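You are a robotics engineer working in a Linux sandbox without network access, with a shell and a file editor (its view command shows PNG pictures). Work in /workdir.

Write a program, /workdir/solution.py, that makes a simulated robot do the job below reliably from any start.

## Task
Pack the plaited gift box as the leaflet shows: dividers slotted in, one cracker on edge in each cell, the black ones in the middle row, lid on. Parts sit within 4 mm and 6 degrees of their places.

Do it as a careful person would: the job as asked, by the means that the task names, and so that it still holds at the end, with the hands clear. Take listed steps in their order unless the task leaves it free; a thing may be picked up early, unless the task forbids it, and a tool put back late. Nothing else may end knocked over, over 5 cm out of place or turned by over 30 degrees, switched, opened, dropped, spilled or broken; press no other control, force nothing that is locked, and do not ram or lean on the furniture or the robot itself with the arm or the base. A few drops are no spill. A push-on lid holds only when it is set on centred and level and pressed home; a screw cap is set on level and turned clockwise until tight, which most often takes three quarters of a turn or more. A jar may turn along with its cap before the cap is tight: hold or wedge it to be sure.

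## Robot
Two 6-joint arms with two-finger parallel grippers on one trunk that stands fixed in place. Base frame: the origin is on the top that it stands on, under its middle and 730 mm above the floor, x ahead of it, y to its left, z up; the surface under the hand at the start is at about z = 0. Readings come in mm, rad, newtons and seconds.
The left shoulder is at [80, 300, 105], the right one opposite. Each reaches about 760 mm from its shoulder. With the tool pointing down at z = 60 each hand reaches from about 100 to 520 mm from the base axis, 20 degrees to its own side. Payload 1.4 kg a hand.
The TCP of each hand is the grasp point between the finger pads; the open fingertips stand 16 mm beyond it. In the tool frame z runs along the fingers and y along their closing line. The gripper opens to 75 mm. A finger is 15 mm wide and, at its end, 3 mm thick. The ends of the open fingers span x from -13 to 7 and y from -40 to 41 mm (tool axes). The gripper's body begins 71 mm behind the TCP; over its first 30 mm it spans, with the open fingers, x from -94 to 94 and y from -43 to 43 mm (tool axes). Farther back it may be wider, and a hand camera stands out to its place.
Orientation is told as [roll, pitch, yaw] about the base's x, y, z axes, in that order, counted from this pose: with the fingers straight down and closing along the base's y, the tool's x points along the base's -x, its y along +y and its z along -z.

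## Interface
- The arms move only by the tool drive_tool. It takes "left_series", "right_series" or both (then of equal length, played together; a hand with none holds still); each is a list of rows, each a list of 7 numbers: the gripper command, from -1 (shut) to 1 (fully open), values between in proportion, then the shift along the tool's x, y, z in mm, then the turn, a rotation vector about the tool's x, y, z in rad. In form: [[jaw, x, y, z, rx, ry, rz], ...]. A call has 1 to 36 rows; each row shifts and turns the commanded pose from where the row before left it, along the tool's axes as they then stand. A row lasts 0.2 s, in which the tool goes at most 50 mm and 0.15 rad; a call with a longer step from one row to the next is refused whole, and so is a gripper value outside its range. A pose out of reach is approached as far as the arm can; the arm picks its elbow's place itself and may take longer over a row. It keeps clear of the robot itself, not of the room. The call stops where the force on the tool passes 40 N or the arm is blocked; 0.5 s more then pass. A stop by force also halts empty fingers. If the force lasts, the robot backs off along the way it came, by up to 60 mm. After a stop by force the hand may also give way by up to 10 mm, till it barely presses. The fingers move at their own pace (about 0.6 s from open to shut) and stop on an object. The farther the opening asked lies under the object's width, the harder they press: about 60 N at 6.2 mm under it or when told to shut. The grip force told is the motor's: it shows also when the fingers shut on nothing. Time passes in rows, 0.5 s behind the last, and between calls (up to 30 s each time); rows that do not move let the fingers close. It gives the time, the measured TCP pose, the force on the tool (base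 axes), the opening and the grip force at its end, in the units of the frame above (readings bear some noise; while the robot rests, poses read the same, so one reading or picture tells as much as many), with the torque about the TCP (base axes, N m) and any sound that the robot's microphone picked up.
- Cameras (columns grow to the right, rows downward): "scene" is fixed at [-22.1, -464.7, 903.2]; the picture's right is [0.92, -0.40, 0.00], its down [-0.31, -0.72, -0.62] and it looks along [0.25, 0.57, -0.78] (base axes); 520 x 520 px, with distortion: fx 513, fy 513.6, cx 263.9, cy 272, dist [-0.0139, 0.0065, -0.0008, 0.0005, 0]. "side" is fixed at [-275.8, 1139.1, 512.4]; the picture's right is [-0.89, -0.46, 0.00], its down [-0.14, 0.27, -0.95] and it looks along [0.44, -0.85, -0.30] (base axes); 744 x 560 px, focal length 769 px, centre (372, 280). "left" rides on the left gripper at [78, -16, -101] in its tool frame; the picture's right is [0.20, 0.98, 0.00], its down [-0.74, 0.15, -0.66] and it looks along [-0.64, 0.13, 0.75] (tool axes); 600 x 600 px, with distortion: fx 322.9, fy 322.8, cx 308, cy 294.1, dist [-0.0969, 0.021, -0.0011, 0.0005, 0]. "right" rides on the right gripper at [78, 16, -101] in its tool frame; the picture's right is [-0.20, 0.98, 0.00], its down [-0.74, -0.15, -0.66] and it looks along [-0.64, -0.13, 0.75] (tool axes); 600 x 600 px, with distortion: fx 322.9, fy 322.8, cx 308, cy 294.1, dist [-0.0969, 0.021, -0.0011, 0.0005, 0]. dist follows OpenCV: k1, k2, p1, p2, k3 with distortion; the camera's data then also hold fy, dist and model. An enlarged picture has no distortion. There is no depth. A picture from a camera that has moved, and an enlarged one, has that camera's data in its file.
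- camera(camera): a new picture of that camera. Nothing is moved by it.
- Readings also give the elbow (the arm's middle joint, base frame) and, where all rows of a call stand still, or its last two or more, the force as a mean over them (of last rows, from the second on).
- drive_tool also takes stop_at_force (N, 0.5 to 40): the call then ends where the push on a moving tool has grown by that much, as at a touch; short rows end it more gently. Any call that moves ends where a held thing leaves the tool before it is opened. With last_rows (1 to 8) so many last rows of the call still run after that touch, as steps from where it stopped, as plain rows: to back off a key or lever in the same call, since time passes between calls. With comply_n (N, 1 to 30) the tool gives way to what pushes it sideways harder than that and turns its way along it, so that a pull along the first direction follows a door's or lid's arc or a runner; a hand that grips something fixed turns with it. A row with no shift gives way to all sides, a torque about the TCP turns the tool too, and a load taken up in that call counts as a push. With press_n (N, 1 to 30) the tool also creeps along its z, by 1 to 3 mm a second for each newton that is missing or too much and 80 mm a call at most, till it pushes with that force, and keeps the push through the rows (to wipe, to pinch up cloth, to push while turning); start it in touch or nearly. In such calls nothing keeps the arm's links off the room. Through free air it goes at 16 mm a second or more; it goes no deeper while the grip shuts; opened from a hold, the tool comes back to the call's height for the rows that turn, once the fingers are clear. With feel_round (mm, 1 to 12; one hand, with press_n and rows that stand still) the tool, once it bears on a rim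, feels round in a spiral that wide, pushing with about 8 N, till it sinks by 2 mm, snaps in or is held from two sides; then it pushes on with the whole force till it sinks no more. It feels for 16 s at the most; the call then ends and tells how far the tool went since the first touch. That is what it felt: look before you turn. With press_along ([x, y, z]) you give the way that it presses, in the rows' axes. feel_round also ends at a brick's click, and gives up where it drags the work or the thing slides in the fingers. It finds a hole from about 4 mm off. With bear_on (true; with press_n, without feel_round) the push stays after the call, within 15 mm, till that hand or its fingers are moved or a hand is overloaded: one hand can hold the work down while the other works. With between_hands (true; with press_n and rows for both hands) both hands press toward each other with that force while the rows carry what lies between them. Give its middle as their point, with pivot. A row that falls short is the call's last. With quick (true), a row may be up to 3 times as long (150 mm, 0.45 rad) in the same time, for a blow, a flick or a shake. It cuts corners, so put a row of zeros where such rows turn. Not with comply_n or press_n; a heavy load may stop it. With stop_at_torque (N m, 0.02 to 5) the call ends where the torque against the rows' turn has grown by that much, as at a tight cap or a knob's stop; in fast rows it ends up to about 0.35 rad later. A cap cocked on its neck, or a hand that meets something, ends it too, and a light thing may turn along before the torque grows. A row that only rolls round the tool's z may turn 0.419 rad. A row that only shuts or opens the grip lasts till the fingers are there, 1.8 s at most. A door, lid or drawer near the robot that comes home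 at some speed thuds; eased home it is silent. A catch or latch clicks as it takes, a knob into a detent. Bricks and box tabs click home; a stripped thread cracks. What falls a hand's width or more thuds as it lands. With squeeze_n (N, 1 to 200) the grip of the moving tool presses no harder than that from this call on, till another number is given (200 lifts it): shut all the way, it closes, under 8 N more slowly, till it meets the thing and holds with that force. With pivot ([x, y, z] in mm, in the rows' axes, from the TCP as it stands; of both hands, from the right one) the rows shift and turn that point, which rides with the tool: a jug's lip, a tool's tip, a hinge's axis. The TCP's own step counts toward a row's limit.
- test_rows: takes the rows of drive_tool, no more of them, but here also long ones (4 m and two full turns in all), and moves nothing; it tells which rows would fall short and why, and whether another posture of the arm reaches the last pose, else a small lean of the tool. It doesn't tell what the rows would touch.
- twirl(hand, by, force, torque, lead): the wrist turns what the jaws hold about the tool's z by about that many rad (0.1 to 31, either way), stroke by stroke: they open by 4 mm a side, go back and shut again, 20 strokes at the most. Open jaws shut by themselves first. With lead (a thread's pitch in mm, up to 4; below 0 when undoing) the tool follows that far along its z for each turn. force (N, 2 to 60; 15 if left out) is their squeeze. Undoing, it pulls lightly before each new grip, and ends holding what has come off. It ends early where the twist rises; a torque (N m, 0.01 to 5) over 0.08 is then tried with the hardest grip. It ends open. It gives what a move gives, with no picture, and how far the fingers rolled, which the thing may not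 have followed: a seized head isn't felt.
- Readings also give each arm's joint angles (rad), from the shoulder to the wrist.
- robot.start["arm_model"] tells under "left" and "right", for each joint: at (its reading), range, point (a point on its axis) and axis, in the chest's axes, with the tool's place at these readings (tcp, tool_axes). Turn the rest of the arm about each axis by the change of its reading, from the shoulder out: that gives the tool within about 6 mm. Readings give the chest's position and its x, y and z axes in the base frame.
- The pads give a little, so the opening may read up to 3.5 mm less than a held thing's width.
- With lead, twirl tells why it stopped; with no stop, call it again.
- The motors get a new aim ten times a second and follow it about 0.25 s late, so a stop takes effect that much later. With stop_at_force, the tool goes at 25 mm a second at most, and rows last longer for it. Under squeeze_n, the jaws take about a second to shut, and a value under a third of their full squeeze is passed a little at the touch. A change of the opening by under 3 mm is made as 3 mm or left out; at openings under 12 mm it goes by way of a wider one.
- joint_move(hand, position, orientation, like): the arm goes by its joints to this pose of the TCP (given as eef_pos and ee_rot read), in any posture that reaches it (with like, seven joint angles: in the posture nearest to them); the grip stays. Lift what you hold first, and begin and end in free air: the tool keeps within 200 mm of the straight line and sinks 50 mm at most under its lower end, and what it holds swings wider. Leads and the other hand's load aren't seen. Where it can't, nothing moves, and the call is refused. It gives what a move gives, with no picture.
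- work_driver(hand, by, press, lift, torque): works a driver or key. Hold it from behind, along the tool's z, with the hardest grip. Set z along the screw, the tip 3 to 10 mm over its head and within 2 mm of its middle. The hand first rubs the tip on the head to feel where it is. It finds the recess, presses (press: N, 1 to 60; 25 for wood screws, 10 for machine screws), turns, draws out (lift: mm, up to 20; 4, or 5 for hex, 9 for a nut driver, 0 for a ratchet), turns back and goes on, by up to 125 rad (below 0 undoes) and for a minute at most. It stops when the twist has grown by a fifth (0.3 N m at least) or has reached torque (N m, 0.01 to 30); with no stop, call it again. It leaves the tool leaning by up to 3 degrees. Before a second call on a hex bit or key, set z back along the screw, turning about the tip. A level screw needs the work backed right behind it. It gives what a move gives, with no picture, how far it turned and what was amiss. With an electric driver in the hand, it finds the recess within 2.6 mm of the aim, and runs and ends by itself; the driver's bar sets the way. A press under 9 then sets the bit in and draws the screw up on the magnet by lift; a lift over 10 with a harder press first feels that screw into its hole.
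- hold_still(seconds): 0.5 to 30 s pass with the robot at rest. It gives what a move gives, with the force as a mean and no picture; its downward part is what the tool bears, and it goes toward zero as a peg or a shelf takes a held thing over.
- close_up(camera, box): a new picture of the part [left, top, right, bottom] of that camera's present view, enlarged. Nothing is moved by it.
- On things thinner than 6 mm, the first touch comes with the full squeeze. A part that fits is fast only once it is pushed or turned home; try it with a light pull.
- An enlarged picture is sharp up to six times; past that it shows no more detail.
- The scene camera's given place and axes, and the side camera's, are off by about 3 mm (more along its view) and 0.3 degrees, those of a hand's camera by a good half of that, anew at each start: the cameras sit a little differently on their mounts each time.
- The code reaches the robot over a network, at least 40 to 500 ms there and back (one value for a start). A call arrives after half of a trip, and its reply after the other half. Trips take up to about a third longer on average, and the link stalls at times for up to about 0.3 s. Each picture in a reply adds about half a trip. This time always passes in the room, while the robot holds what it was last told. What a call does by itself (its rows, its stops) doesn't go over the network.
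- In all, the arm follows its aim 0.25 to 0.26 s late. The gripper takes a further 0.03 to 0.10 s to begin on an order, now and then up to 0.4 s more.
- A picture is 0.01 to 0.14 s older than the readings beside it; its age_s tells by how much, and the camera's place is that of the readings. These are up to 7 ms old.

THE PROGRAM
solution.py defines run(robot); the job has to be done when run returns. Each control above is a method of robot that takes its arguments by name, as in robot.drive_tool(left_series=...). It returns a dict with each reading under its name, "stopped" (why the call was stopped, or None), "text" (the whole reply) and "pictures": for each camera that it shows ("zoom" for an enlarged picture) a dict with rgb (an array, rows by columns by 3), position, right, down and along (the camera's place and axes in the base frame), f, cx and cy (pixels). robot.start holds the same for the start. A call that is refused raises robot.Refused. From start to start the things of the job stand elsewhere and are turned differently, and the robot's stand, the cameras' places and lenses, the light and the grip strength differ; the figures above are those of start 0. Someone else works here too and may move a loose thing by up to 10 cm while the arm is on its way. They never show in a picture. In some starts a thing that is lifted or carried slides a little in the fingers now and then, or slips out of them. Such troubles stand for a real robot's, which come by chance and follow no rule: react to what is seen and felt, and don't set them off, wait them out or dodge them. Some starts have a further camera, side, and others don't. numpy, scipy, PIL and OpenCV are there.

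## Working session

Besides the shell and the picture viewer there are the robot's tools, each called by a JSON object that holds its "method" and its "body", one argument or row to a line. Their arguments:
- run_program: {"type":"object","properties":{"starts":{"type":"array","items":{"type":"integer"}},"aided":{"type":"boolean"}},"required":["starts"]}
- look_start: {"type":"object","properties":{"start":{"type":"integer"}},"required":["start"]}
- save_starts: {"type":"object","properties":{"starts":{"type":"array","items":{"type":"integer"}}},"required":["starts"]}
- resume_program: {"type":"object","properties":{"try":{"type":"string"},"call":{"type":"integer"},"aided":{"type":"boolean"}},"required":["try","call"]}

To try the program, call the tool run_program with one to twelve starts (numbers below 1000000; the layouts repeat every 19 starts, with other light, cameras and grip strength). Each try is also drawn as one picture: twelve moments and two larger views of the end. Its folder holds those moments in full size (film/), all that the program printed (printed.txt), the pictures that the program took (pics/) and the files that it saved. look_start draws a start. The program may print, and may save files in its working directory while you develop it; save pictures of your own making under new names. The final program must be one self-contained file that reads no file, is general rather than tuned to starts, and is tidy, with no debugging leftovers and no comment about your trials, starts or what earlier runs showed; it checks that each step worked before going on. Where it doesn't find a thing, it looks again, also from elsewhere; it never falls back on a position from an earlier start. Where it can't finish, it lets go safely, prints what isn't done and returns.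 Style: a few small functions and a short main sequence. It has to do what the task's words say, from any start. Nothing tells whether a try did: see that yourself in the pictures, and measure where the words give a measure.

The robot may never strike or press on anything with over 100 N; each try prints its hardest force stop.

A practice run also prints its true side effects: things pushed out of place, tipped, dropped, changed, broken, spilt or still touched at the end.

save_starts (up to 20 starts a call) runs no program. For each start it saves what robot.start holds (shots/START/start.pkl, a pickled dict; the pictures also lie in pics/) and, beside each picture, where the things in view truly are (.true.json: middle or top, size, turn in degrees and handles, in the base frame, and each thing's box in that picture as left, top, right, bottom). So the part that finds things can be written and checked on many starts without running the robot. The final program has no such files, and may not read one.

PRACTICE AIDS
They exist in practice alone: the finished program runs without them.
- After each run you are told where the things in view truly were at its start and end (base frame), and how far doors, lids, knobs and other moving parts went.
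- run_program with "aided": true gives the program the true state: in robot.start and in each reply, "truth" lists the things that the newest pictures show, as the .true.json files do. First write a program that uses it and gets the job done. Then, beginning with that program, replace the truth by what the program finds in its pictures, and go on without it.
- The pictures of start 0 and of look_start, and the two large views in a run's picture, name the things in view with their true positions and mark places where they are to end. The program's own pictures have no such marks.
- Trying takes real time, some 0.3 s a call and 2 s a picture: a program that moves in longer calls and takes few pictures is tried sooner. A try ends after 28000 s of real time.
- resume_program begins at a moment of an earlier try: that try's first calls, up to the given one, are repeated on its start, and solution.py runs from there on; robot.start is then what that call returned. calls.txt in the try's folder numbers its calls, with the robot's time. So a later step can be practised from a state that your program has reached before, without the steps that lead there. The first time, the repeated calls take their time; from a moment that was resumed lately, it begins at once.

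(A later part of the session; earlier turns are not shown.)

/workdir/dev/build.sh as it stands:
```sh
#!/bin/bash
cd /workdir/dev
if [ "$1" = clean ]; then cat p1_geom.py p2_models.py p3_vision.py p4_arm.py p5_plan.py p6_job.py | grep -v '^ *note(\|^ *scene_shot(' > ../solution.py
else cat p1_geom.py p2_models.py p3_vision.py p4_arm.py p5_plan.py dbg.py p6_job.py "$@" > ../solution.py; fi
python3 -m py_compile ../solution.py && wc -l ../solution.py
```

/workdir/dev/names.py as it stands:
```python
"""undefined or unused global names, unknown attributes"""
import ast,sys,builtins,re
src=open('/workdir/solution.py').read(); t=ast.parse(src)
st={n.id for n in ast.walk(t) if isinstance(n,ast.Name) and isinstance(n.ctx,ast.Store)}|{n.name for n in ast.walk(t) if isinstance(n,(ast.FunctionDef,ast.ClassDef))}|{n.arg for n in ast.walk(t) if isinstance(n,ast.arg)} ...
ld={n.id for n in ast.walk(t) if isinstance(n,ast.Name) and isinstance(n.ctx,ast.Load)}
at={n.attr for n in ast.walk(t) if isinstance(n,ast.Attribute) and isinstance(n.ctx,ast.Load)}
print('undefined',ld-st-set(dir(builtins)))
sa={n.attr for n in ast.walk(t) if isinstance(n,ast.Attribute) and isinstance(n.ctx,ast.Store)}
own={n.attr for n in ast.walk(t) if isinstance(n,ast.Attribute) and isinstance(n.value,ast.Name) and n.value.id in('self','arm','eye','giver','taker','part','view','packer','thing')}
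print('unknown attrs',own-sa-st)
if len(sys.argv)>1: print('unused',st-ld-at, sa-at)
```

```bash
cd /workdir; for r in 321 332 341 343; do echo "=========== $r"; awk '/FORCED/{f=1} f' runs/070_start$r/log.txt | grep -v "fing \|^  [lr] t" | sed 's/ | .*//; s/  */ /g' | cut -c1-120 | awk '/SHARP/{print; exit} !/fit .* lid/ || n++<6'; done
```

```text
=========== 321
FORCED DROP [286. 20.9 151.8]
TROUBLE lid it slips out of the fingers
 T lid(79,34,61)y-65 t30 box(0,-1,32)y-90 t0
 fit 013 box sc 0.45 n 1259 d [ 1.4 -6. 1.9] [0.8 0.7 0.1]
 fit 014 box sc 0.43 n 305 d [-2.3 0.3 -1.9] [ 0.3 -0.5 -0.4]
 fit 015 box sc 0.38 n 1531 d [1.5 3.5 2.9] [-1.1 1.4 0.5]
 fit 016 box sc 0.47 n 443 d [-1.6 1. -0. ] [ 0. -0.3 -0.4]
 fit 017 box sc 0.37 n 525 d [1.2 0.4 1.8] [-0.5 -1.2 -0. ]
 fit 018 box sc 0.42 n 205 d [ 0.4 -0.8 -0.9] [-0.1 -0.1 -0.3]
 fit 014 lid sc 0.19 n 599 d [ 0.1 15.2 -6.5] [ 6. 0.2 -0.1]
 fit 016 lid sc 0.10 n 761 d [-11.7 5.8 -6.7] [-7.7 -2.1 -0.8]
 fit 018 lid sc 0.05 n 574 d [-5.7 4.1 0.2] [ 0.9 -4.3 6.4]
 fit 014 lid sc 0.09 n 416 d [ 2.7 -5.2 3.6] [-0.9 -0.2 -1.3]
 fit 016 lid sc 0.09 n 752 d [ 1.1 0.5 -0. ] [ 3.6 1. -2.4]
 fit 018 lid sc 0.02 n 574 d [ 0.3 -0.9 0.8] [1.6 0.7 0.4]
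SHARP [0.21, 0.16] [272. 39.7 74.9] [-0.1 0.1 1. ] 
=========== 332
FORCED DROP [278.3 -82.8 160.7]
TROUBLE lid it slips out of the fingers
 T lid(-34,39,81)y-97 t26
 fit 013 box sc 0.37 n 1152 d [-1.9 -7.6 1.9] [-0. -0.4 0.4]
 fit 014 box sc 0.18 n 349 d [-0.5 0.7 -0.5] [ 0.4 -0.1 0.6]
 fit 015 box sc 0.44 n 1200 d [-2.4 5.5 -1.2] [-0.4 -0.5 -1.3]
 fit 016 box sc 0.45 n 177 d [-0. -0.7 0.3] [ 0.2 -0.2 0.2]
 fit 017 box sc 0.28 n 1384 d [ 2.9 -4.9 1.8] [0. 1.6 0.3]
 fit 018 box sc 0.13 n 419 d [-1.4 -0.2 1.7] [-0.1 -0. 0.2]
 fit 014 lid sc 0.09 n 604 d [-10.4 -0.7 1.9] [-3.1 25.8 -4. ]
 fit 016 lid sc 0.07 n 554 d [ 0. 9.1 -2.9] [-6.3 5.3 5.8]
 fit 018 lid sc 0.06 n 330 d [ 1.4 -0.4 9.6] [ 0.9 5.6 -0.3]
 fit 014 lid sc 0.09 n 618 d [-2.6 0.3 -1. ] [-0.8 -1.1 -2.7]
 fit 016 lid sc 0.06 n 563 d [-0.1 0.7 -0.6] [-2.9 2.5 4.8]
 fit 018 lid sc 0.04 n 459 d [-0. -0.3 0. ] [-0.2 -0.1 0.4]
SHARP [0.19, 0.33] [273.1 -83.2 67.2] [ 0.2 -0.2 -1. ] 
=========== 341
FORCED DROP [247.5 -44.1 148.9]
TROUBLE lid it slips out of the fingers
 T lid(39,-27,80)y-105 t25 box(1,1,32)y-90 t0
 fit 013 box sc 0.50 n 1245 d [ 2.5 -9.3 11.4] [-1.1 -0.8 0.5]
 fit 014 box sc 0.55 n 344 d [-3.8 1.1 -1.7] [ 0.2 -0.8 -0. ]
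 fit 015 box sc 0.40 n 1205 d [ 4.9 1.1 -1.4] [-0.2 0.5 0.3]
 fit 016 box sc 0.29 n 169 d [-1.1 0.6 -0.3] [ 0.2 -0.1 -0. ]
 fit 017 box sc 0.33 n 1816 d [-7.1 6.1 -2.3] [-1.1 -1.6 -0.5]
 fit 018 box sc 0.29 n 598 d [-0.6 -1.6 0.5] [ 0.1 -0.3 0.1]
 fit 014 lid sc 0.09 n 405 d [ 3.7 -17.9 3.3] [ -6.8 -12.4 -1.3]
 fit 016 lid sc 0.13 n 542 d [ 6.4 -4.6 4.8] [ -4.7 -11.6 7.8]
 fit 018 lid sc 0.06 n 855 d [-0.1 6.8 -1.2] [-0.1 9.3 -3.3]
 fit 014 lid sc 0.09 n 362 d [-3.2 -1. 2.5] [ 4.7 -4.3 -2.9]
 fit 016 lid sc 0.13 n 584 d [ 3.8 -0.7 -3.8] [-3.1 -2.9 4.7]
 fit 018 lid sc 0.06 n 883 d [-0.6 0.3 -2.4] [-1.3 1.5 -1.2]
SHARP [0.29, 0.24] [244.1 -50. 86.6] [0.2 0.3 0.9] true-est [ 10.5 22.7 -17.8] y-15 t25
=========== 343
FORCED DROP [293.5 -17.9 152.1]
TROUBLE lid it slips out of the fingers
 T lid(-71,33,65)y-119 t31 black(-114,155,38)y-53 t90 box(1,0,32)y-90 t0
 fit 015 box sc 0.38 n 1460 d [ 5.9 5.3 -1.6] [1.1 1.9 0.1]
 fit 016 box sc 0.19 n 405 d [ 0.1 -1. -0. ] [-0.5 -0.2 0. ]
 fit 017 box sc 0.41 n 1359 d [ 0.3 -0.6 -4.4] [ 0.5 -0. 0.1]
 fit 018 box sc 0.43 n 209 d [-0.4 -1.1 0.2] [ 0.2 -0.1 -0.1]
 fit 019 box sc 0.31 n 1354 d [ 4.4 -4.5 0.5] [-1.6 -2.5 0.1]
 fit 020 box sc 0.12 n 601 d [ 0.4 -0.2 0.5] [-0.8 -0.1 0.6]
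 fit 016 lid sc 0.11 n 715 d [ -6.1 7.7 -15.6] [-2. 18. -1.3]
 fit 018 lid sc 0.08 n 508 d [ 1.5 -6.3 -6.7] [ 4.2 -1.8 -7.7]
 fit 020 lid sc 0.08 n 766 d [-4.2 1.9 -5.7] [-3.6 7.4 5.3]
 fit 016 lid sc 0.05 n 677 d [5.4 0.9 3.3] [-1.5 -6.8 2.1]
 fit 018 lid sc 0.08 n 548 d [ 3. 0.3 -0.8] [-0.3 0.8 4.4]
 fit 020 lid sc 0.04 n 688 d [-0.4 0.6 -0.5] [ 1. 0.7 -0.2]
SHARP [0.17, 0.23] [292.4 -20.9 57.5] [ 0. -0.3 0.9] 
```

```bash
cd /workdir; dev/build.sh; python3 dev/names.py; rm -rf runs/06[0-5]_*/v*.jpg; df -h /workdir | tail -1
```

```text
1598 ../solution.py
undefined set()
unknown attrs {'args'}
/dev/vda        252G   69G   13G  85% /
```

```bash
cd /workdir; du -sh runs 2>/dev/null; du -sh runs/06[6-9]_start32[0-2] runs/066_start300 2>/dev/null; du -sh runs/069_start320/* | sort -h | tail -4
```

```text
64G	runs
931M	runs/068_start320
532M	runs/068_start321
1.1G	runs/068_start322
400M	runs/069_start320
408M	runs/069_start321
440M	runs/069_start322
156M	runs/066_start300
2.6M	runs/069_start320/film
9.9M	runs/069_start320/finds.pkl
158M	runs/069_start320/pics
204M	runs/069_start320/fits.pkl
```

```bash
cd /workdir; for d in runs/0[0-5]*_start* runs/06[0-8]_start*; do rm -f $d/pics/*.png $d/fits.pkl $d/v[0-9]*.jpg; done; du -sh runs; df -h /workdir | tail -1
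```

```text
11G	runs
/dev/vda        252G   15G   67G  18% /
```

{"method": "run_program", "body": {
  "starts": [400,401,402,403,404,405,406,407,408,409,410,411],
  "aided": true
}}

```text
start 400: the program ran to its end; ended at 1778 s after 1082 calls; force stops 0; side effects: none; picture: runs/071_start400/film.png
truly, at the start (base frame, mm): plaited lid middle [448.0, -90.0, 36.0], turned -80.0 degrees; long cream divider middle [439.0, 143.0, 27.0], turned -94.0 degrees; long cream divider middle [477.0, 141.0, 27.0], turned -94.0 degrees; short brown divider middle [401.0, 145.0, 27.0], turned -94.0 degrees; black fried cracker middle [176.0, 124.0, 38.0], turned -53.0 degrees; yellow fried cracker middle [221.0, 158.0, 38.0], turned -53.0 degrees; pink fried cracker middle [266.0, 191.0, 38.0], turned -53.0 degrees; pink fried cracker middle [190.0, -185.0, 38.0], turned -116.0 degrees; black fried cracker middle [240.0, -210.0, 38.0], turned -116.0 degrees; yellow fried cracker middle [290.0, -235.0, 38.0], turned -116.0 degrees; orange crank wheel middle [308.0, 345.0, 23.0], turned -90.0 degrees; clear lid middle [445.0, 390.0, 13.0], turned -90.0 degrees; slotted block middle [439.0, 143.0, 9.0], turned -94.0 degrees; white gear middle [320.0, 440.0, 6.0], turned -90.0 degrees; cooling stand middle [240.0, -210.0, 17.0], turned -116.0 degrees; brass bush middle [235.0, 370.0, 5.0], turned -90.0 degrees
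truly, at the end (base frame, mm): plaited lid middle [291.0, -31.0, 78.0], turned -90.0 degrees; long cream divider middle [308.0, -31.0, 32.0], turned -90.0 degrees; long cream divider middle [273.0, -30.0, 32.0], turned -90.0 degrees; short brown divider middle [291.0, -31.0, 32.0], turned -1.0 degrees; black fried cracker middle [291.0, 10.0, 44.0], turned -90.0 degrees; yellow fried cracker middle [325.0, 9.0, 44.0], turned -90.0 degrees; pink fried cracker middle [256.0, 8.0, 44.0], turned -90.0 degrees; pink fried cracker middle [256.0, -72.0, 44.0], turned -90.0 degrees; black fried cracker middle [292.0, -71.0, 44.0], turned -90.0 degrees; yellow fried cracker middle [325.0, -71.0, 44.0], turned -90.0 degrees
Trouble with the yellow part: it slips out of the fingers.
yellow off [ 2.9  1.4 -0.4] box; yellow off [ 4.4 -1.2 -0.2] box;

start 401: the program ran to its end; ended at 1713 s after 951 calls; force stops 0; side effects: none; picture: runs/071_start401/film.png
truly, at the start (base frame, mm): plaited lid middle [457.0, -212.0, 36.0], turned -92.0 degrees; long cream divider middle [461.0, 15.0, 27.0], turned -84.0 degrees; long cream divider middle [499.0, 19.0, 27.0], turned -84.0 degrees; short brown divider middle [423.0, 11.0, 27.0], turned -84.0 degrees; black fried cracker middle [239.0, 162.0, 38.0], turned -104.0 degrees; yellow fried cracker middle [293.0, 148.0, 38.0], turned -104.0 degrees; pink fried cracker middle [348.0, 135.0, 38.0], turned -104.0 degrees; pink fried cracker middle [225.0, -293.0, 38.0], turned -71.0 degrees; black fried cracker middle [278.0, -276.0, 38.0], turned -71.0 degrees; yellow fried cracker middle [332.0, -258.0, 38.0], turned -71.0 degrees; clear lid middle [445.0, 340.0, 13.0], turned -90.0 degrees;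 orange crank wheel middle [308.0, 295.0, 23.0], turned -90.0 degrees; white gear middle [320.0, 390.0, 6.0], turned -90.0 degrees; cooling stand middle [278.0, -276.0, 17.0], turned -71.0 degrees; brass bush middle [235.0, 320.0, 5.0], turned -90.0 degrees; cooling stand middle [293.0, 148.0, 17.0], turned -104.0 degrees
truly, at the end (base frame, mm): plaited lid middle [291.0, -81.0, 78.0], turned -90.0 degrees; long cream divider middle [308.0, -80.0, 32.0], turned -90.0 degrees; long cream divider middle [273.0, -80.0, 32.0], turned -90.0 degrees; short brown divider middle [290.0, -80.0, 32.0], turned 0.0 degrees; yellow fried cracker middle [326.0, -41.0, 44.0], turned -90.0 degrees; pink fried cracker middle [254.0, -39.0, 44.0], turned -90.0 degrees; pink fried cracker middle [256.0, -120.0, 44.0], turned 90.0 degrees; black fried cracker middle [289.0, -119.0, 44.0], turned 90.0 degrees; yellow fried cracker middle [326.0, -121.0, 44.0], turned 90.0 degrees
Trouble with the yellow part: it slips out of the fingers.

start 402: the program ran to its end; ended at 1220 s after 820 calls; force stops 0; side effects: none; picture: runs/071_start402/film.png
truly, at the start (base frame, mm): plaited lid middle [450.0, -299.0, 36.0], turned 100.0 degrees; long cream divider middle [464.0, 75.0, 27.0], turned -98.0 degrees; long cream divider middle [501.0, 70.0, 27.0], turned -98.0 degrees; short brown divider middle [426.0, 80.0, 27.0], turned -98.0 degrees; black fried cracker middle [134.0, 79.0, 38.0], turned -60.0 degrees; yellow fried cracker middle [183.0, 106.0, 38.0], turned -60.0 degrees; pink fried cracker middle [231.0, 134.0, 38.0], turned -60.0 degrees; pink fried cracker middle [198.0, -308.0, 38.0], turned -110.0 degrees; black fried cracker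 middle [251.0, -327.0, 38.0], turned -110.0 degrees; yellow fried cracker middle [304.0, -346.0, 38.0], turned -110.0 degrees; clear lid middle [445.0, 340.0, 13.0], turned -90.0 degrees; orange crank wheel middle [308.0, 295.0, 23.0], turned -90.0 degrees; white gear middle [320.0, 390.0, 6.0], turned -90.0 degrees; cooling stand middle [251.0, -327.0, 17.0], turned -110.0 degrees; brass bush middle [235.0, 320.0, 5.0], turned -90.0 degrees; red rubber pad middle [245.0, 395.0, 5.0], turned -90.0 degrees
truly, at the end (base frame, mm): plaited lid middle [292.0, -81.0, 78.0], turned -90.0 degrees; long cream divider middle [308.0, -81.0, 32.0], turned -90.0 degrees; long cream divider middle [274.0, -81.0, 32.0], turned -90.0 degrees; short brown divider middle [292.0, -81.0, 32.0], turned 0.0 degrees; black fried cracker middle [290.0, -42.0, 44.0], turned -90.0 degrees; yellow fried cracker middle [327.0, -42.0, 44.0], turned -90.0 degrees; pink fried cracker middle [256.0, -42.0, 44.0], turned -90.0 degrees; pink fried cracker middle [255.0, -121.0, 44.0], turned -90.0 degrees; black fried cracker middle [291.0, -120.0, 44.0], turned -90.0 degrees; yellow fried cracker middle [325.0, -124.0, 44.0], turned 90.0 degrees

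start 403: the program ran to its end; ended at 1847 s after 1048 calls; force stops 0; side effects: none; picture: runs/071_start403/film.png
truly, at the start (base frame, mm): plaited lid middle [468.0, -190.0, 36.0], turned -91.0 degrees; long cream divider middle [449.0, 171.0, 27.0], turned -76.0 degrees; long cream divider middle [486.0, 180.0, 27.0], turned -76.0 degrees; short brown divider middle [412.0, 162.0, 27.0], turned -76.0 degrees; black fried cracker middle [146.0, 217.0, 38.0], turned -103.0 degrees; yellow fried cracker middle [201.0, 205.0, 38.0], turned -103.0 degrees; pink fried cracker middle [256.0, 192.0, 38.0], turned -103.0 degrees; pink fried cracker middle [249.0, -229.0, 38.0], turned -71.0 degrees; black fried cracker middle [302.0, -211.0, 38.0], turned -71.0 degrees; yellow fried cracker middle [355.0, -193.0, 38.0], turned -71.0 degrees; orange crank wheel middle [308.0, 395.0, 23.0], turned -90.0 degrees; cooling stand middle [302.0, -211.0, 17.0], turned -71.0 degrees; slotted block middle [449.0, 171.0, 9.0], turned -76.0 degrees; clear lid middle [445.0, 440.0, 13.0], turned -90.0 degrees; brass bush middle [235.0, 420.0, 5.0], turned -90.0 degrees; white gear middle [320.0, 490.0, 6.0], turned -90.0 degrees
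truly, at the end (base frame, mm): plaited lid middle [291.0, 18.0, 78.0], turned -90.0 degrees; long cream divider middle [308.0, 19.0, 32.0], turned -90.0 degrees; long cream divider middle [273.0, 18.0, 32.0], turned -90.0 degrees; short brown divider middle [290.0, 19.0, 32.0], turned 0.0 degrees; black fried cracker middle [290.0, 59.0, 44.0], turned -90.0 degrees; yellow fried cracker middle [326.0, 59.0, 44.0], turned -90.0 degrees; pink fried cracker middle [255.0, 60.0, 44.0], turned -90.0 degrees; pink fried cracker middle [255.0, -18.0, 44.0], turned -90.0 degrees; black fried cracker middle [289.0, -20.0, 44.0], turned 90.0 degrees; yellow fried cracker middle [328.0, -20.0, 44.0], turned -90.0 degrees
Trouble with the yellow part: it slips out of the fingers.
yellow off [6.5 2.  0.7] box; Trouble with the yellow part: it slips out of the fingers.

start 404: the program ran to its end; ended at 1380 s after 825 calls; force stops 0; side effects: none; picture: runs/071_start404/film.png
truly, at the start (base frame, mm): plaited lid middle [436.0, -359.0, 36.0], turned -91.0 degrees; long cream divider middle [463.0, 155.0, 27.0], turned -96.0 degrees; long cream divider middle [501.0, 151.0, 27.0], turned -96.0 degrees; short brown divider middle [425.0, 159.0, 27.0], turned -96.0 degrees; black fried cracker middle [162.0, 143.0, 38.0], turned -115.0 degrees; yellow fried cracker middle [212.0, 119.0, 38.0], turned -115.0 degrees; pink fried cracker middle [263.0, 95.0, 38.0], turned -115.0 degrees; pink fried cracker middle [199.0, -292.0, 38.0], turned -95.0 degrees; black fried cracker middle [255.0, -297.0, 38.0], turned -95.0 degrees; yellow fried cracker middle [311.0, -302.0, 38.0], turned -95.0 degrees; clear lid middle [445.0, 340.0, 13.0], turned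 -90.0 degrees; orange crank wheel middle [308.0, 295.0, 23.0], turned -90.0 degrees; white gear middle [320.0, 390.0, 6.0], turned -90.0 degrees; cooling stand middle [255.0, -297.0, 17.0], turned -95.0 degrees; slotted block middle [463.0, 155.0, 9.0], turned -96.0 degrees; brass bush middle [235.0, 320.0, 5.0], turned -90.0 degrees
truly, at the end (base frame, mm): plaited lid middle [292.0, -82.0, 78.0], turned 90.0 degrees; long cream divider middle [309.0, -82.0, 32.0], turned -90.0 degrees; long cream divider middle [274.0, -82.0, 32.0], turned -90.0 degrees; short brown divider middle [291.0, -82.0, 32.0], turned 0.0 degrees; black fried cracker middle [290.0, -41.0, 44.0], turned -90.0 degrees; pink fried cracker middle [258.0, -41.0, 44.0], turned -90.0 degrees; pink fried cracker middle [255.0, -120.0, 44.0], turned -89.0 degrees; black fried cracker middle [291.0, -120.0, 44.0], turned -90.0 degrees; yellow fried cracker middle [325.0, -121.0, 44.0], turned -90.0 degrees

start 405: the program ran to its end; ended at 1035 s after 808 calls; force stops 0; side effects: none; picture: runs/071_start405/film.png
truly, at the start (base frame, mm): plaited lid middle [431.0, -603.0, 36.0], turned -64.0 degrees; long cream divider middle [453.0, -160.0, 27.0], turned -121.0 degrees; long cream divider middle [486.0, -179.0, 27.0], turned -121.0 degrees; short brown divider middle [421.0, -140.0, 27.0], turned -121.0 degrees; black fried cracker middle [166.0, -141.0, 38.0], turned -97.0 degrees; yellow fried cracker middle [222.0, -148.0, 38.0], turned -97.0 degrees; pink fried cracker middle [277.0, -155.0, 38.0], turned -97.0 degrees; pink fried cracker middle [165.0, -576.0, 38.0], turned -121.0 degrees; black fried cracker middle [213.0, -605.0, 38.0],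 turned -121.0 degrees; yellow fried cracker middle [261.0, -633.0, 38.0], turned -121.0 degrees; blue gear bridge middle [405.0, 311.0, 19.0], turned -90.0 degrees; spinner base middle [295.0, 311.0, 77.0], turned -90.0 degrees; green axle cap middle [480.0, 240.0, 9.0], turned -90.0 degrees; plaited gift box middle [290.0, -380.0, 32.0], turned -90.0 degrees; small yellow gear middle [485.0, 170.0, 12.0], turned -90.0 degrees; slotted block middle [453.0, -160.0, 9.0], turned -121.0 degrees
truly, at the end (base frame, mm): plaited lid middle [292.0, -382.0, 78.0], turned -90.0 degrees; long cream divider middle [309.0, -381.0, 32.0], turned 90.0 degrees; long cream divider middle [274.0, -380.0, 32.0], turned 90.0 degrees; short brown divider middle [292.0, -380.0, 32.0], turned 180.0 degrees; black fried cracker middle [291.0, -340.0, 44.0], turned 90.0 degrees; yellow fried cracker middle [328.0, -339.0, 44.0], turned 90.0 degrees; pink fried cracker middle [255.0, -340.0, 44.0], turned 90.0 degrees; pink fried cracker middle [256.0, -424.0, 44.0], turned -90.0 degrees; black fried cracker middle [290.0, -421.0, 44.0], turned -90.0 degrees; yellow fried cracker middle [326.0, -423.0, 44.0], turned -90.0 degrees

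start 406: the program ran to its end; ended at 1349 s after 842 calls; force stops 0; side effects: none; picture: runs/071_start406/film.png
truly, at the start (base frame, mm): plaited lid middle [461.0, -299.0, 36.0], turned -87.0 degrees; long cream divider middle [441.0, 134.0, 27.0], turned -79.0 degrees; long cream divider middle [478.0, 141.0, 27.0], turned -79.0 degrees; short brown divider middle [404.0, 127.0, 27.0], turned -79.0 degrees; black fried cracker middle [182.0, 162.0, 38.0], turned -96.0 degrees; yellow fried cracker middle [237.0, 156.0, 38.0], turned -96.0 degrees; pink fried cracker middle [293.0, 150.0, 38.0], turned -96.0 degrees; pink fried cracker middle [233.0, -325.0, 38.0], turned -57.0 degrees; black fried cracker middle [280.0, -294.0, 38.0], turned -57.0 degrees; yellow fried cracker middle [327.0, -263.0, 38.0], turned -57.0 degrees; clear lid middle [445.0, 340.0, 13.0], turned -90.0 degrees; orange crank wheel middle [308.0, 295.0, 23.0], turned -90.0 degrees; cooling stand middle [280.0, -294.0, 17.0], turned -57.0 degrees; white gear middle [320.0, 390.0, 6.0], turned -90.0 degrees; brass bush middle [235.0, 320.0, 5.0], turned -90.0 degrees; slotted block middle [441.0, 134.0, 9.0], turned -79.0 degrees
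truly, at the end (base frame, mm): plaited lid middle [290.0, -81.0, 78.0], turned 90.0 degrees; long cream divider middle [307.0, -82.0, 32.0], turned -90.0 degrees; long cream divider middle [272.0, -82.0, 32.0], turned -90.0 degrees; short brown divider middle [289.0, -81.0, 32.0], turned 0.0 degrees; black fried cracker middle [290.0, -43.0, 44.0], turned -90.0 degrees; yellow fried cracker middle [325.0, -41.0, 44.0], turned -90.0 degrees; pink fried cracker middle [254.0, -42.0, 44.0], turned -90.0 degrees; pink fried cracker middle [255.0, -120.0, 44.0], turned 90.0 degrees; black fried cracker middle [290.0, -121.0, 44.0], turned 90.0 degrees; yellow fried cracker middle [321.0, -122.0, 44.0], turned 91.0 degrees

start 407: the program ran to its end; ended at 1177 s after 809 calls; force stops 0; side effects: none; picture: runs/071_start407/film.png
truly, at the start (base frame, mm): plaited lid middle [446.0, -130.0, 36.0], turned -93.0 degrees; long cream divider middle [449.0, 124.0, 27.0], turned -101.0 degrees; long cream divider middle [486.0, 116.0, 27.0], turned -101.0 degrees; short brown divider middle [411.0, 131.0, 27.0], turned -101.0 degrees; black fried cracker middle [232.0, 200.0, 38.0], turned -122.0 degrees; yellow fried cracker middle [280.0, 170.0, 38.0], turned -122.0 degrees; pink fried cracker middle [327.0, 140.0, 38.0], turned -122.0 degrees; pink fried cracker middle [204.0, -206.0, 38.0], turned -106.0 degrees; black fried cracker middle [258.0, -221.0, 38.0], turned -106.0 degrees; yellow fried cracker middle [312.0, -237.0, 38.0], turned -106.0 degrees; orange crank wheel middle [308.0, 345.0, 23.0], turned -90.0 degrees; clear lid middle [445.0, 390.0, 13.0], turned -90.0 degrees; cooling stand middle [258.0, -221.0, 17.0],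 turned -106.0 degrees; white gear middle [320.0, 440.0, 6.0], turned -90.0 degrees; cooling stand middle [280.0, 170.0, 17.0], turned -122.0 degrees; slotted block middle [449.0, 124.0, 9.0], turned -101.0 degrees
truly, at the end (base frame, mm): plaited lid middle [292.0, -31.0, 78.0], turned -90.0 degrees; long cream divider middle [309.0, -31.0, 32.0], turned -90.0 degrees; long cream divider middle [273.0, -31.0, 32.0], turned -90.0 degrees; short brown divider middle [290.0, -31.0, 32.0], turned 0.0 degrees; black fried cracker middle [292.0, 8.0, 44.0], turned 90.0 degrees; yellow fried cracker middle [327.0, 10.0, 44.0], turned -90.0 degrees; pink fried cracker middle [257.0, 8.0, 44.0], turned 90.0 degrees; black fried cracker middle [291.0, -72.0, 44.0], turned -90.0 degrees; yellow fried cracker middle [324.0, -70.0, 44.0], turned -90.0 degrees

start 408: the program ran to its end; ended at 1068 s after 822 calls; force stops 0; side effects: none; picture: runs/071_start408/film.png
truly, at the start (base frame, mm): plaited lid middle [442.0, -306.0, 36.0], turned -97.0 degrees; long cream divider middle [453.0, 121.0, 27.0], turned -88.0 degrees; long cream divider middle [491.0, 122.0, 27.0], turned -88.0 degrees; short brown divider middle [415.0, 119.0, 27.0], turned -88.0 degrees; black fried cracker middle [134.0, 72.0, 38.0], turned -81.0 degrees; yellow fried cracker middle [190.0, 80.0, 38.0], turned -81.0 degrees; pink fried cracker middle [245.0, 89.0, 38.0], turned -81.0 degrees; pink fried cracker middle [220.0, -317.0, 38.0], turned -66.0 degrees; black fried cracker middle [271.0, -294.0, 38.0], turned -66.0 degrees; yellow fried cracker middle [322.0, -271.0, 38.0], turned -66.0 degrees; clear lid middle [445.0, 340.0, 13.0], turned -90.0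 degrees; orange crank wheel middle [308.0, 295.0, 23.0], turned -90.0 degrees; white gear middle [320.0, 390.0, 6.0], turned -90.0 degrees; cooling stand middle [271.0, -294.0, 17.0], turned -66.0 degrees; brass bush middle [235.0, 320.0, 5.0], turned -90.0 degrees; slotted block middle [453.0, 121.0, 9.0], turned -88.0 degrees
truly, at the end (base frame, mm): plaited lid middle [291.0, -81.0, 78.0], turned -90.0 degrees; long cream divider middle [308.0, -80.0, 32.0], turned -90.0 degrees; long cream divider middle [273.0, -81.0, 32.0], turned -90.0 degrees; short brown divider middle [291.0, -80.0, 32.0], turned 0.0 degrees; black fried cracker middle [291.0, -42.0, 44.0], turned -90.0 degrees; yellow fried cracker middle [326.0, -40.0, 44.0], turned -89.0 degrees; pink fried cracker middle [255.0, -122.0, 44.0], turned 90.0 degrees; black fried cracker middle [291.0, -122.0, 44.0], turned 90.0 degrees; yellow fried cracker middle [325.0, -121.0, 44.0], turned 91.0 degrees

start 409: the program ran to its end; ended at 1672 s after 917 calls; force stops 0; side effects: none; picture: runs/071_start409/film.png
truly, at the start (base frame, mm): plaited lid middle [446.0, -217.0, 36.0], turned -96.0 degrees; long cream divider middle [459.0, 114.0, 27.0], turned -80.0 degrees; long cream divider middle [496.0, 121.0, 27.0], turned -80.0 degrees; short brown divider middle [421.0, 108.0, 27.0], turned -80.0 degrees; black fried cracker middle [139.0, 152.0, 38.0], turned -58.0 degrees; yellow fried cracker middle [186.0, 182.0, 38.0], turned -58.0 degrees; pink fried cracker middle [234.0, 212.0, 38.0], turned -58.0 degrees; pink fried cracker middle [180.0, -187.0, 38.0], turned -120.0 degrees; black fried cracker middle [229.0, -215.0, 38.0], turned -120.0 degrees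; yellow fried cracker middle [277.0, -243.0, 38.0], turned -120.0 degrees; orange crank wheel middle [308.0, 345.0, 23.0], turned -90.0 degrees; clear lid middle [445.0, 390.0, 13.0], turned -90.0 degrees; white gear middle [320.0, 440.0, 6.0], turned -90.0 degrees; brass bush middle [235.0, 370.0, 5.0], turned -90.0 degrees; cooling stand middle [229.0, -215.0, 17.0], turned -120.0 degrees; slotted block middle [459.0, 114.0, 9.0], turned -80.0 degrees
truly, at the end (base frame, mm): plaited lid middle [291.0, -31.0, 78.0], turned -90.0 degrees; long cream divider middle [308.0, -32.0, 32.0], turned -90.0 degrees; long cream divider middle [272.0, -32.0, 32.0], turned -90.0 degrees; short brown divider middle [290.0, -31.0, 32.0], turned 0.0 degrees; black fried cracker middle [292.0, 11.0, 44.0], turned -90.0 degrees; yellow fried cracker middle [325.0, 9.0, 43.0], turned -90.0 degrees; pink fried cracker middle [255.0, 7.0, 44.0], turned -90.0 degrees; black fried cracker middle [292.0, -70.0, 44.0], turned -90.0 degrees; yellow fried cracker middle [325.0, -70.0, 44.0], turned -90.0 degrees
Trouble with the black part: it slips out of the fingers.

start 410: the program ran to its end; ended at 1327 s after 950 calls; force stops 0; side effects: none; picture: runs/071_start410/film.png
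truly, at the start (base frame, mm): plaited lid middle [472.0, -98.0, 36.0], turned -91.0 degrees; long cream divider middle [451.0, 209.0, 27.0], turned -100.0 degrees; long cream divider middle [489.0, 203.0, 27.0], turned -100.0 degrees; short brown divider middle [414.0, 216.0, 27.0], turned -100.0 degrees; black fried cracker middle [127.0, 131.0, 38.0], turned -68.0 degrees; yellow fried cracker middle [179.0, 152.0, 38.0], turned -68.0 degrees; pink fried cracker middle [231.0, 173.0, 38.0], turned -68.0 degrees; pink fried cracker middle [246.0, -217.0, 38.0], turned -97.0 degrees; black fried cracker middle [302.0, -224.0, 38.0], turned -97.0 degrees; yellow fried cracker middle [358.0, -230.0, 38.0], turned -97.0 degrees; orange crank wheel middle [308.0, 345.0, 23.0], turned -90.0 degrees; slotted block middle [451.0, 209.0, 9.0], turned -100.0 degrees; clear lid middle [445.0, 390.0, 13.0], turned -90.0 degrees; cooling stand middle [302.0, -224.0, 17.0], turned -97.0 degrees; white gear middle [320.0, 440.0, 6.0], turned -90.0 degrees; brass bush middle [235.0, 370.0, 5.0], turned -90.0 degrees
truly, at the end (base frame, mm): plaited lid middle [292.0, -31.0, 78.0], turned -90.0 degrees; long cream divider middle [308.0, -31.0, 32.0], turned -90.0 degrees; long cream divider middle [273.0, -31.0, 32.0], turned -90.0 degrees; short brown divider middle [291.0, -31.0, 32.0], turned 0.0 degrees; black fried cracker middle [290.0, 11.0, 44.0], turned -90.0 degrees; yellow fried cracker middle [328.0, 12.0, 44.0], turned -90.0 degrees; pink fried cracker middle [255.0, 11.0, 44.0], turned -89.0 degrees; pink fried cracker middle [256.0, -69.0, 44.0], turned -89.0 degrees; black fried cracker middle [291.0, -70.0, 44.0], turned -89.0 degrees; yellow fried cracker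 middle [327.0, -69.0, 44.0], turned -90.0 degrees

start 411: the program ran to its end; ended at 1143 s after 836 calls; force stops 0; side effects: none; picture: runs/071_start411/film.png
truly, at the start (base frame, mm): plaited lid middle [446.0, -273.0, 36.0], turned -101.0 degrees; long cream divider middle [463.0, 43.0, 27.0], turned -80.0 degrees; long cream divider middle [500.0, 50.0, 27.0], turned -80.0 degrees; short brown divider middle [425.0, 36.0, 27.0], turned -80.0 degrees; black fried cracker middle [228.0, 155.0, 38.0], turned -76.0 degrees; yellow fried cracker middle [282.0, 168.0, 38.0], turned -76.0 degrees; pink fried cracker middle [336.0, 182.0, 38.0], turned -76.0 degrees; pink fried cracker middle [181.0, -328.0, 38.0], turned -72.0 degrees; black fried cracker middle [235.0, -311.0, 38.0], turned -72.0 degrees; yellow fried cracker middle [288.0, -294.0, 38.0], turned -72.0 degrees; clear lid middle [445.0, 340.0, 13.0], turned -90.0 degrees; orange crank wheel middle [308.0, 295.0, 23.0], turned -90.0 degrees; white gear middle [320.0, 390.0, 6.0], turned -90.0 degrees; brass bush middle [235.0, 320.0, 5.0], turned -90.0 degrees; cooling stand middle [282.0, 168.0, 17.0], turned -76.0 degrees; cooling stand middle [235.0, -311.0, 17.0], turned -72.0 degrees
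truly, at the end (base frame, mm): plaited lid middle [290.0, -80.0, 78.0], turned -90.0 degrees; long cream divider middle [307.0, -81.0, 32.0], turned -90.0 degrees; long cream divider middle [272.0, -81.0, 32.0], turned -90.0 degrees; short brown divider middle [290.0, -81.0, 32.0], turned 0.0 degrees; black fried cracker middle [289.0, -40.0, 44.0], turned -90.0 degrees; yellow fried cracker middle [323.0, -42.0, 44.0], turned -90.0 degrees; pink fried cracker middle [254.0, -40.0, 44.0], turned -90.0 degrees; pink fried cracker middle [255.0, -123.0, 44.0], turned -90.0 degrees; black fried cracker middle [288.0, -122.0, 44.0], turned 90.0 degrees; yellow fried cracker middle [325.0, -121.0, 44.0], turned 90.0 degrees
```

```bash
cd /workdir; for r in 400 401 403 409; do echo "=========== $r"; grep -v "fing \|   fit \|^OPEN" runs/071_start$r/log.txt | sed 's/ | .*//; s/  */ /g' | cut -c1-140 | grep -B9 -A2 "TROUBLE.*slips"; done
```

```text
=========== 400
 l t630 n1 sum [0. 0. 0.] at [220.1 160.8 70.1] F [0.4, 0.4, 0.2] op 25.7 0.1 
 l t631 n1 sum [0. 0. 0.] at [220.1 160.8 70.1] F [0.1, 0.6, -0.3] op 22.8 2.1 
 l t632 n1 sum [0. 0. 0.] at [220.1 160.8 70.1] F [1.0, 0.1, -0.6] op 42.9 0.0 
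 l t633 n1 sum [0. 0. 0.] at [220.1 160.8 70.1] F [0.3, 0.3, 0.8] op 30.0 0.0 
 l t634 n1 sum [0. 0. 0.] at [220.1 160.8 70.1] F [0.3, 0.1, -0.9] op 27.1 0.1 
 l t636 n1 sum [0. 0. 0.] at [220.1 160.8 70.1] F [-0.2, 0.9, -0.1] op 23.8 0.1 
 l t637 n1 sum [0. 0. 0.] at [220.1 160.8 70.1] F [0.4, 0.3, -0.6] op 22.4 9.3 
SLACK 20.8 0.0
 l t641 n5 sum [ -8.3 -1.1 -34. ] at [219.6 161. 99.5] F [0.5, 0.7, -0.1] op 20.8 0.0 
TROUBLE yellow it slips out of the fingers
 l t646 n19 sum [ 43.9 2. -134. ] at [144.7 204.5 211. ] F [0.0, -0.5, -1.6] op 20.8 0.1 
 l t647 n1 sum [0. 0. 0.] at [144. 204. 210.5] F [-0.6, 0.4, -0.8] op 74.9 0.1 
=========== 401
 r t880 n1 sum [0. 0. 0.] at [ 332. -254.8 70.1] F [-1.2, -0.1, 0.2] op 23.0 0.4 
 r t881 n1 sum [0. 0. 0.] at [ 332. -254.8 70.1] F [0.6, -0.3, 0.0] op 43.0 0.0 
 r t882 n1 sum [0. 0. 0.] at [ 332. -254.8 70.1] F [-0.8, 0.4, 1.4] op 31.0 0.0 
 r t884 n1 sum [0. 0. 0.] at [ 332. -254.8 70.1] F [0.6, -0.1, 0.2] op 28.0 0.0 
 r t886 n1 sum [0. 0. 0.] at [ 332. -254.8 70.1] F [-0.4, -0.5, 0.3] op 25.0 0.1 
 r t887 n1 sum [0. 0. 0.] at [ 332. -254.8 70.1] F [-0.2, 0.4, 0.3] op 22.7 4.7 
 r t888 n5 sum [ -8.5 0.8 -34. ] at [ 331.9 -255. 101.9] F [-0.3, 0.7, -0.9] op 22.9 4.7 
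SLACK 22.1 0.1
 r t896 n28 sum [-28.5 55.4 -59. ] at [ 316.4 -172.1 164.4] F [-0.2, 0.2, -0.3] op 22.1 0.1 
TROUBLE yellow it slips out of the fingers
 r t902 n22 sum [ 67.1 -29.9 -60.9] at [ 230.1 -229.2 200.9] F [-1.2, 1.0, -1.2] op 22.1 0.1 
 r t903 n1 sum [0. 0. 0.] at [ 229.8 -228.5 201. ] F [0.9, -0.8, -0.5] op 75.0 0.1 
=========== 403
 r t840 n1 sum [0. 0. 0.] at [ 362.4 -189.3 70. ] F [0.0, -0.1, 0.3] op 25.6 0.1 
 r t842 n1 sum [0. 0. 0.] at [ 362.3 -189. 70.1] F [-0.7, 0.2, -0.1] op 23.1 1.5 
 r t843 n1 sum [0. 0. 0.] at [ 362.4 -189.3 70.1] F [0.1, -0.3, 0.7] op 43.0 0.0 
 r t844 n1 sum [0. 0. 0.] at [ 362.4 -189.1 70. ] F [-0.1, 0.3, -0.6] op 31.1 0.0 
 r t845 n1 sum [0. 0. 0.] at [ 362.5 -189.2 70. ] F [0.4, -0.1, -0.5] op 27.9 0.0 
 r t847 n1 sum [0. 0. 0.] at [ 362.5 -189.1 70. ] F [-0.6, 0.0, -0.2] op 25.0 0.1 
 r t848 n1 sum [0. 0. 0.] at [ 362.6 -189.3 70. ] F [0.0, -0.5, -0.2] op 22.9 4.6 
SLACK 22.1 0.0
 r t853 n5 sum [ -6.9 -0.1 -34.3] at [ 364.2 -188.9 102. ] F [0.8, -0.3, -0.2] op 22.1 0.0 
TROUBLE yellow it slips out of the fingers
 r t856 n10 sum [ -49.3 -77.5 -112.3] at [ 278. -245.6 201.5] F [0.9, -0.9, 1.6] op 22.1 0.0 
 r t857 n1 sum [0. 0. 0.] at [ 277.4 -245.6 201.2] F [-0.1, -0.3, -0.2] op 75.0 0.1 
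--
 r t1206 n1 sum [0. 0. 0.] at [339.6 -26.7 83.7] F [0.1, 0.0, -0.4] op 24.1 0.1 
 r t1207 n1 sum [0. 0. 0.] at [339.6 -26.7 83.8] F [0.5, -0.6, 0.6] op 21.8 3.3 
 r t1208 n1 sum [0. 0. 0.] at [339.6 -26.7 83.8] F [-0.1, 0.6, -0.5] op 34.9 0.1 
 r t1209 n1 sum [0. 0. 0.] at [339.6 -26.7 83.8] F [0.0, 0.8, -0.1] op 29.0 0.0 
 r t1210 n1 sum [0. 0. 0.] at [339.6 -26.7 83.8] F [0.8, -0.3, -0.2] op 25.8 0.1 
 r t1212 n1 sum [0. 0. 0.] at [339.6 -26.7 83.8] F [-0.5, -0.2, 0.9] op 22.9 0.1 
 r t1213 n1 sum [0. 0. 0.] at [339.5 -26.8 83.8] F [-0.4, -0.8, 2.2] op 21.4 7.9 
SLACK 19.9 0.1
 r t1216 n5 sum [ -7.9 0.9 -34.1] at [340. -26.9 100.1] F [-0.1, -0.2, -0.5] op 19.9 0.1 
TROUBLE yellow it slips out of the fingers
 r t1223 n26 sum [ 46.1 1.2 -127.5] at [ 294.2 -118.2 202. ] F [-0.3, 0.7, -0.2] op 19.9 0.1 
 r t1224 n1 sum [0. 0. 0.] at [ 293.9 -118.6 201.1] F [-0.2, 0.3, 0.0] op 74.8 0.0 
=========== 409
 r t384 n1 sum [0. 0. 0.] at [149.6 142.6 73. ] F [-1.0, -0.2, -0.2] op 24.9 0.1 
 r t385 n1 sum [0. 0. 0.] at [149.6 142.6 73. ] F [0.5, -0.6, -0.1] op 22.8 4.0 
 r t387 n5 sum [ -9.5 0.9 -33.7] at [150. 142.8 108.8] F [-0.5, -3.7, -1.7] op 22.8 4.0 
 r t390 n8 sum [ 160.6 -91. -106.3] at [296.7 4.4 159.6] F [-1.6, 0.1, -0.1] op 22.8 4.3 
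 r t395 n4 sum [11. -3.7 9.9] at [297.2 2.1 148.2] F [2.3, 2.4, 0.8] op 22.8 3.3 
 T long(-18,-2,32)y-90 t0 short(0,-3,32)y0 t0 black(-2,33,44)y-90 t103
ERR 72 [ 2.3 -1.1 -0.7 -0.2 -0.5 -0.2] 
SLACK 21.9 0.1
 r t399 n2 sum [-0.3 -1.3 6.5] at [296.7 1.3 148.3] F [0.0, 0.8, 0.2] op 21.9 0.1 
TROUBLE black it slips out of the fingers
 r t406 n27 sum [ 54. -1.6 -83. ] at [251.1 -91.1 200.8] F [-2.1, 1.4, 0.0] op 21.9 0.0 
 r t407 n1 sum [0. 0. 0.] at [250.9 -90.7 201.4] F [-0.8, -0.2, -1.4] op 75.0 0.1 
```

```bash
cd /workdir; for r in runs/068_start*; do echo "$r: $(tr '\n' ' ' < $r/printed.txt | sed 's/long ok. //g; s/short ok. //; s/Trouble with the //g; s/it slips out of the fingers/SLIP/g; s/ part//g' | cut -c1-420)"; done; cat > dev/final_err.py <<'EOF'
import re,sys,glob,numpy as np
for run in sorted(glob.glob('/workdir/runs/%s_start*'%sys.argv[1])):
    S={}
    for l in open(run+'/log.txt'):
        if l.startswith('      T '):
            for n,x,y,z,a,t in re.findall(r'(\w+)\((-?\d+),(-?\d+),(-?\d+)\)y(-?\d+) t(\d+)',l):
                x,y,z=int(x),int(y),int(z)
                if abs(x)<55 and abs(y)<70: S[(n,int(np.sign(y)) if n in('black','yellow','pink') else int(np.sign(x)) if n=='long' else 0)]=(x,y,z,int(a),int(t))
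    c=np.mean([S[k][:2] for k in S if k[0] in('long','short','box')],0); out=[]
    for (n,s),v in S.items():
        if n in('black','yellow','pink'): out.append((round(float(np.hypot(v[0]-c[0]-dict(black=0,yellow=35,pink=-35)[n],v[1]-c[1]-40.25*s)),1),n[0]))
    print(run[-3:],c.round(1),len(out),sorted(out,reverse=True)[:3])
EOF
python3 dev/final_err.py 071
```

```text
runs/068_start320: (4, 7, 9) black ok. black: SLIP. black: the fingers cannot be seen where expected. black off [-6.1 -2.2 -2.1] black; black ok. yellow: the yellow cannot be seen where expected. yellow: the yellow cannot be seen where expected. yellow: the yellow cannot be seen where expected. yellow FAILED it is not to be found yellow: no hand can get at it. yellow: the yellow cannot be seen where expected. yellow FAILED it is not to
runs/068_start321: (5, 8, 9) black ok. black ok. yellow: SLIP. yellow ok. yellow ok. pink ok. pink: SLIP. pink off [-4.3 -1.1 -0.9] pink; pink off [-4.5 -0.6 -1.7] pink; pink ok. lid: SLIP. lid FAILED it is not to be found 
runs/068_start322: (4, 7, 9) long: it does not go in. long: the hand is held up. long: the hand is held up. long: the fingers shut on nothing. long: the fingers cannot be seen where expected. long: the fingers shut on nothing. long: the hand is held up. long: the hand is held up. long FAILED the hand is held up black ok. black: SLIP. black: the black cannot be seen where expected. black: the hand is held up. black: the hand is held up.
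runs/068_start323: (5, 8, 9) black ok. black ok. yellow: SLIP. yellow ok. yellow ok. pink ok. pink: SLIP. pink: SLIP. pink off [-3.3 -2.   0.1] box; pink ok. lid: SLIP. lid: the lid cannot be seen where expected. lid: the lid cannot be seen where expected. lid: no hand can get at it. lid: no hand can get at it. lid: no hand can get at it. lid: no hand can get at it. lid: no hand can get at it. lid FAILED no hand can get at it 
runs/068_start324: (5, 8, 9) black ok. black ok. yellow: SLIP. yellow off [ 4.3  0.4 -0.4] box; yellow ok. yellow ok. pink ok. pink: SLIP. pink ok. lid: SLIP. lid: no hand can get at it. lid: no hand can get at it. lid: no hand can get at it. lid: no hand can get at it. lid: no hand can get at it. lid: no hand can get at it. lid: no hand can get at it. lid FAILED no hand can get at it 
runs/068_start325: (3, 6, 9) black: SLIP. black: the fingers shut on nothing. black off [ 0.9 -2.8 -2.2] black; black ok. black ok. yellow off [4.  0.8 0.4] box; yellow off [2.9 1.3 0.6] box; yellow ok. yellow: SLIP. yellow: the yellow cannot be seen where expected. yellow off [-2.3 -3.8 -0.7] box; yellow ok. pink ok. pink ok. lid: SLIP. lid FAILED it is not to be found 
runs/068_start326: (3, 6, 9) long: the hand is held up. black: SLIP. black off [ 5.7  1.9 -0.3] box; black ok. black ok. yellow ok. yellow: SLIP. yellow off [-3.   2.2 -0.2] box; yellow off [-0.1 -3.9 -0.4] box; yellow ok. pink ok. pink ok. lid: SLIP. lid ok. 
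runs/068_start327: (5, 8, 9) black ok. black ok. yellow: SLIP. yellow ok. yellow ok. pink ok. pink: SLIP. pink: SLIP. pink FAILED it is not to be found lid: SLIP. lid FAILED it is not to be found 
runs/068_start329: (4, 7, 9) black ok. black: SLIP. black ok. yellow ok. yellow ok. pink: SLIP. pink off [-4.4  3.   0.6] pink; pink ok. pink ok. lid: SLIP. lid ok. 
runs/068_start331: (4, 7, 9) black ok. black: SLIP. black off [-3.2 -0.5 -0.4] box; black ok. yellow off [-3.7  1.9  0.6] box; yellow off [-2.8  1.9  0.3] box; yellow ok. yellow ok. pink: SLIP. pink ok. pink ok. lid: SLIP. lid FAILED it is not to be found 
runs/068_start332: (5, 8, 9) black ok. black ok. yellow: SLIP. yellow ok. yellow ok. pink ok. pink: SLIP. pink off [ 3.8 -0.1 -0.5] box; pink off [ 2.8 -1.4 -0.3] box; pink ok. lid: SLIP. lid FAILED it is not to be found 
runs/068_start333: (5, 8, 9) black ok. black ok. yellow: SLIP. yellow ok. yellow ok. pink ok. pink: SLIP. pink ok. lid: SLIP. lid: SLIP. lid FAILED it is not to be found 
400 [ 0.8 -0.8] 6 [(1.5, 'p'), (1.2, 'b'), (1.0, 'p')]
401 [ 0.2 -0.2] 6 [(2.1, 'b'), (2.0, 'b'), (1.6, 'p')]
402 [ 1.2 -1. ] 6 [(3.0, 'y'), (1.8, 'b'), (1.5, 'y')]
403 [ 0.2 -1.2] 6 [(3.5, 'p'), (3.1, 'y'), (2.0, 'b')]
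404 [ 1.2 -1.8] 6 [(2.4, 'p'), (2.0, 'b'), (1.8, 'y')]
405 [ 1.5 -0.2] 6 [(3.5, 'p'), (2.5, 'y'), (1.8, 'y')]
406 [-0.5 -1.5] 6 [(3.5, 'y'), (1.8, 'p'), (1.8, 'b')]
407 [ 0.8 -0.8] 6 [(2.0, 'y'), (2.0, 'p'), (2.0, 'b')]
408 [ 0.5 -0.5] 6 [(1.8, 'b'), (1.3, 'p'), (1.3, 'b')]
409 [ 0.  -1.5] 6 [(3.0, 'b'), (2.7, 'b'), (1.8, 'y')]
410 [ 0.8 -0.8] 6 [(3.4, 'y'), (2.4, 'y'), (2.0, 'p')]
411 [-0.2 -1. ] 6 [(2.2, 'y'), (1.9, 'b'), (1.8, 'p')]
```

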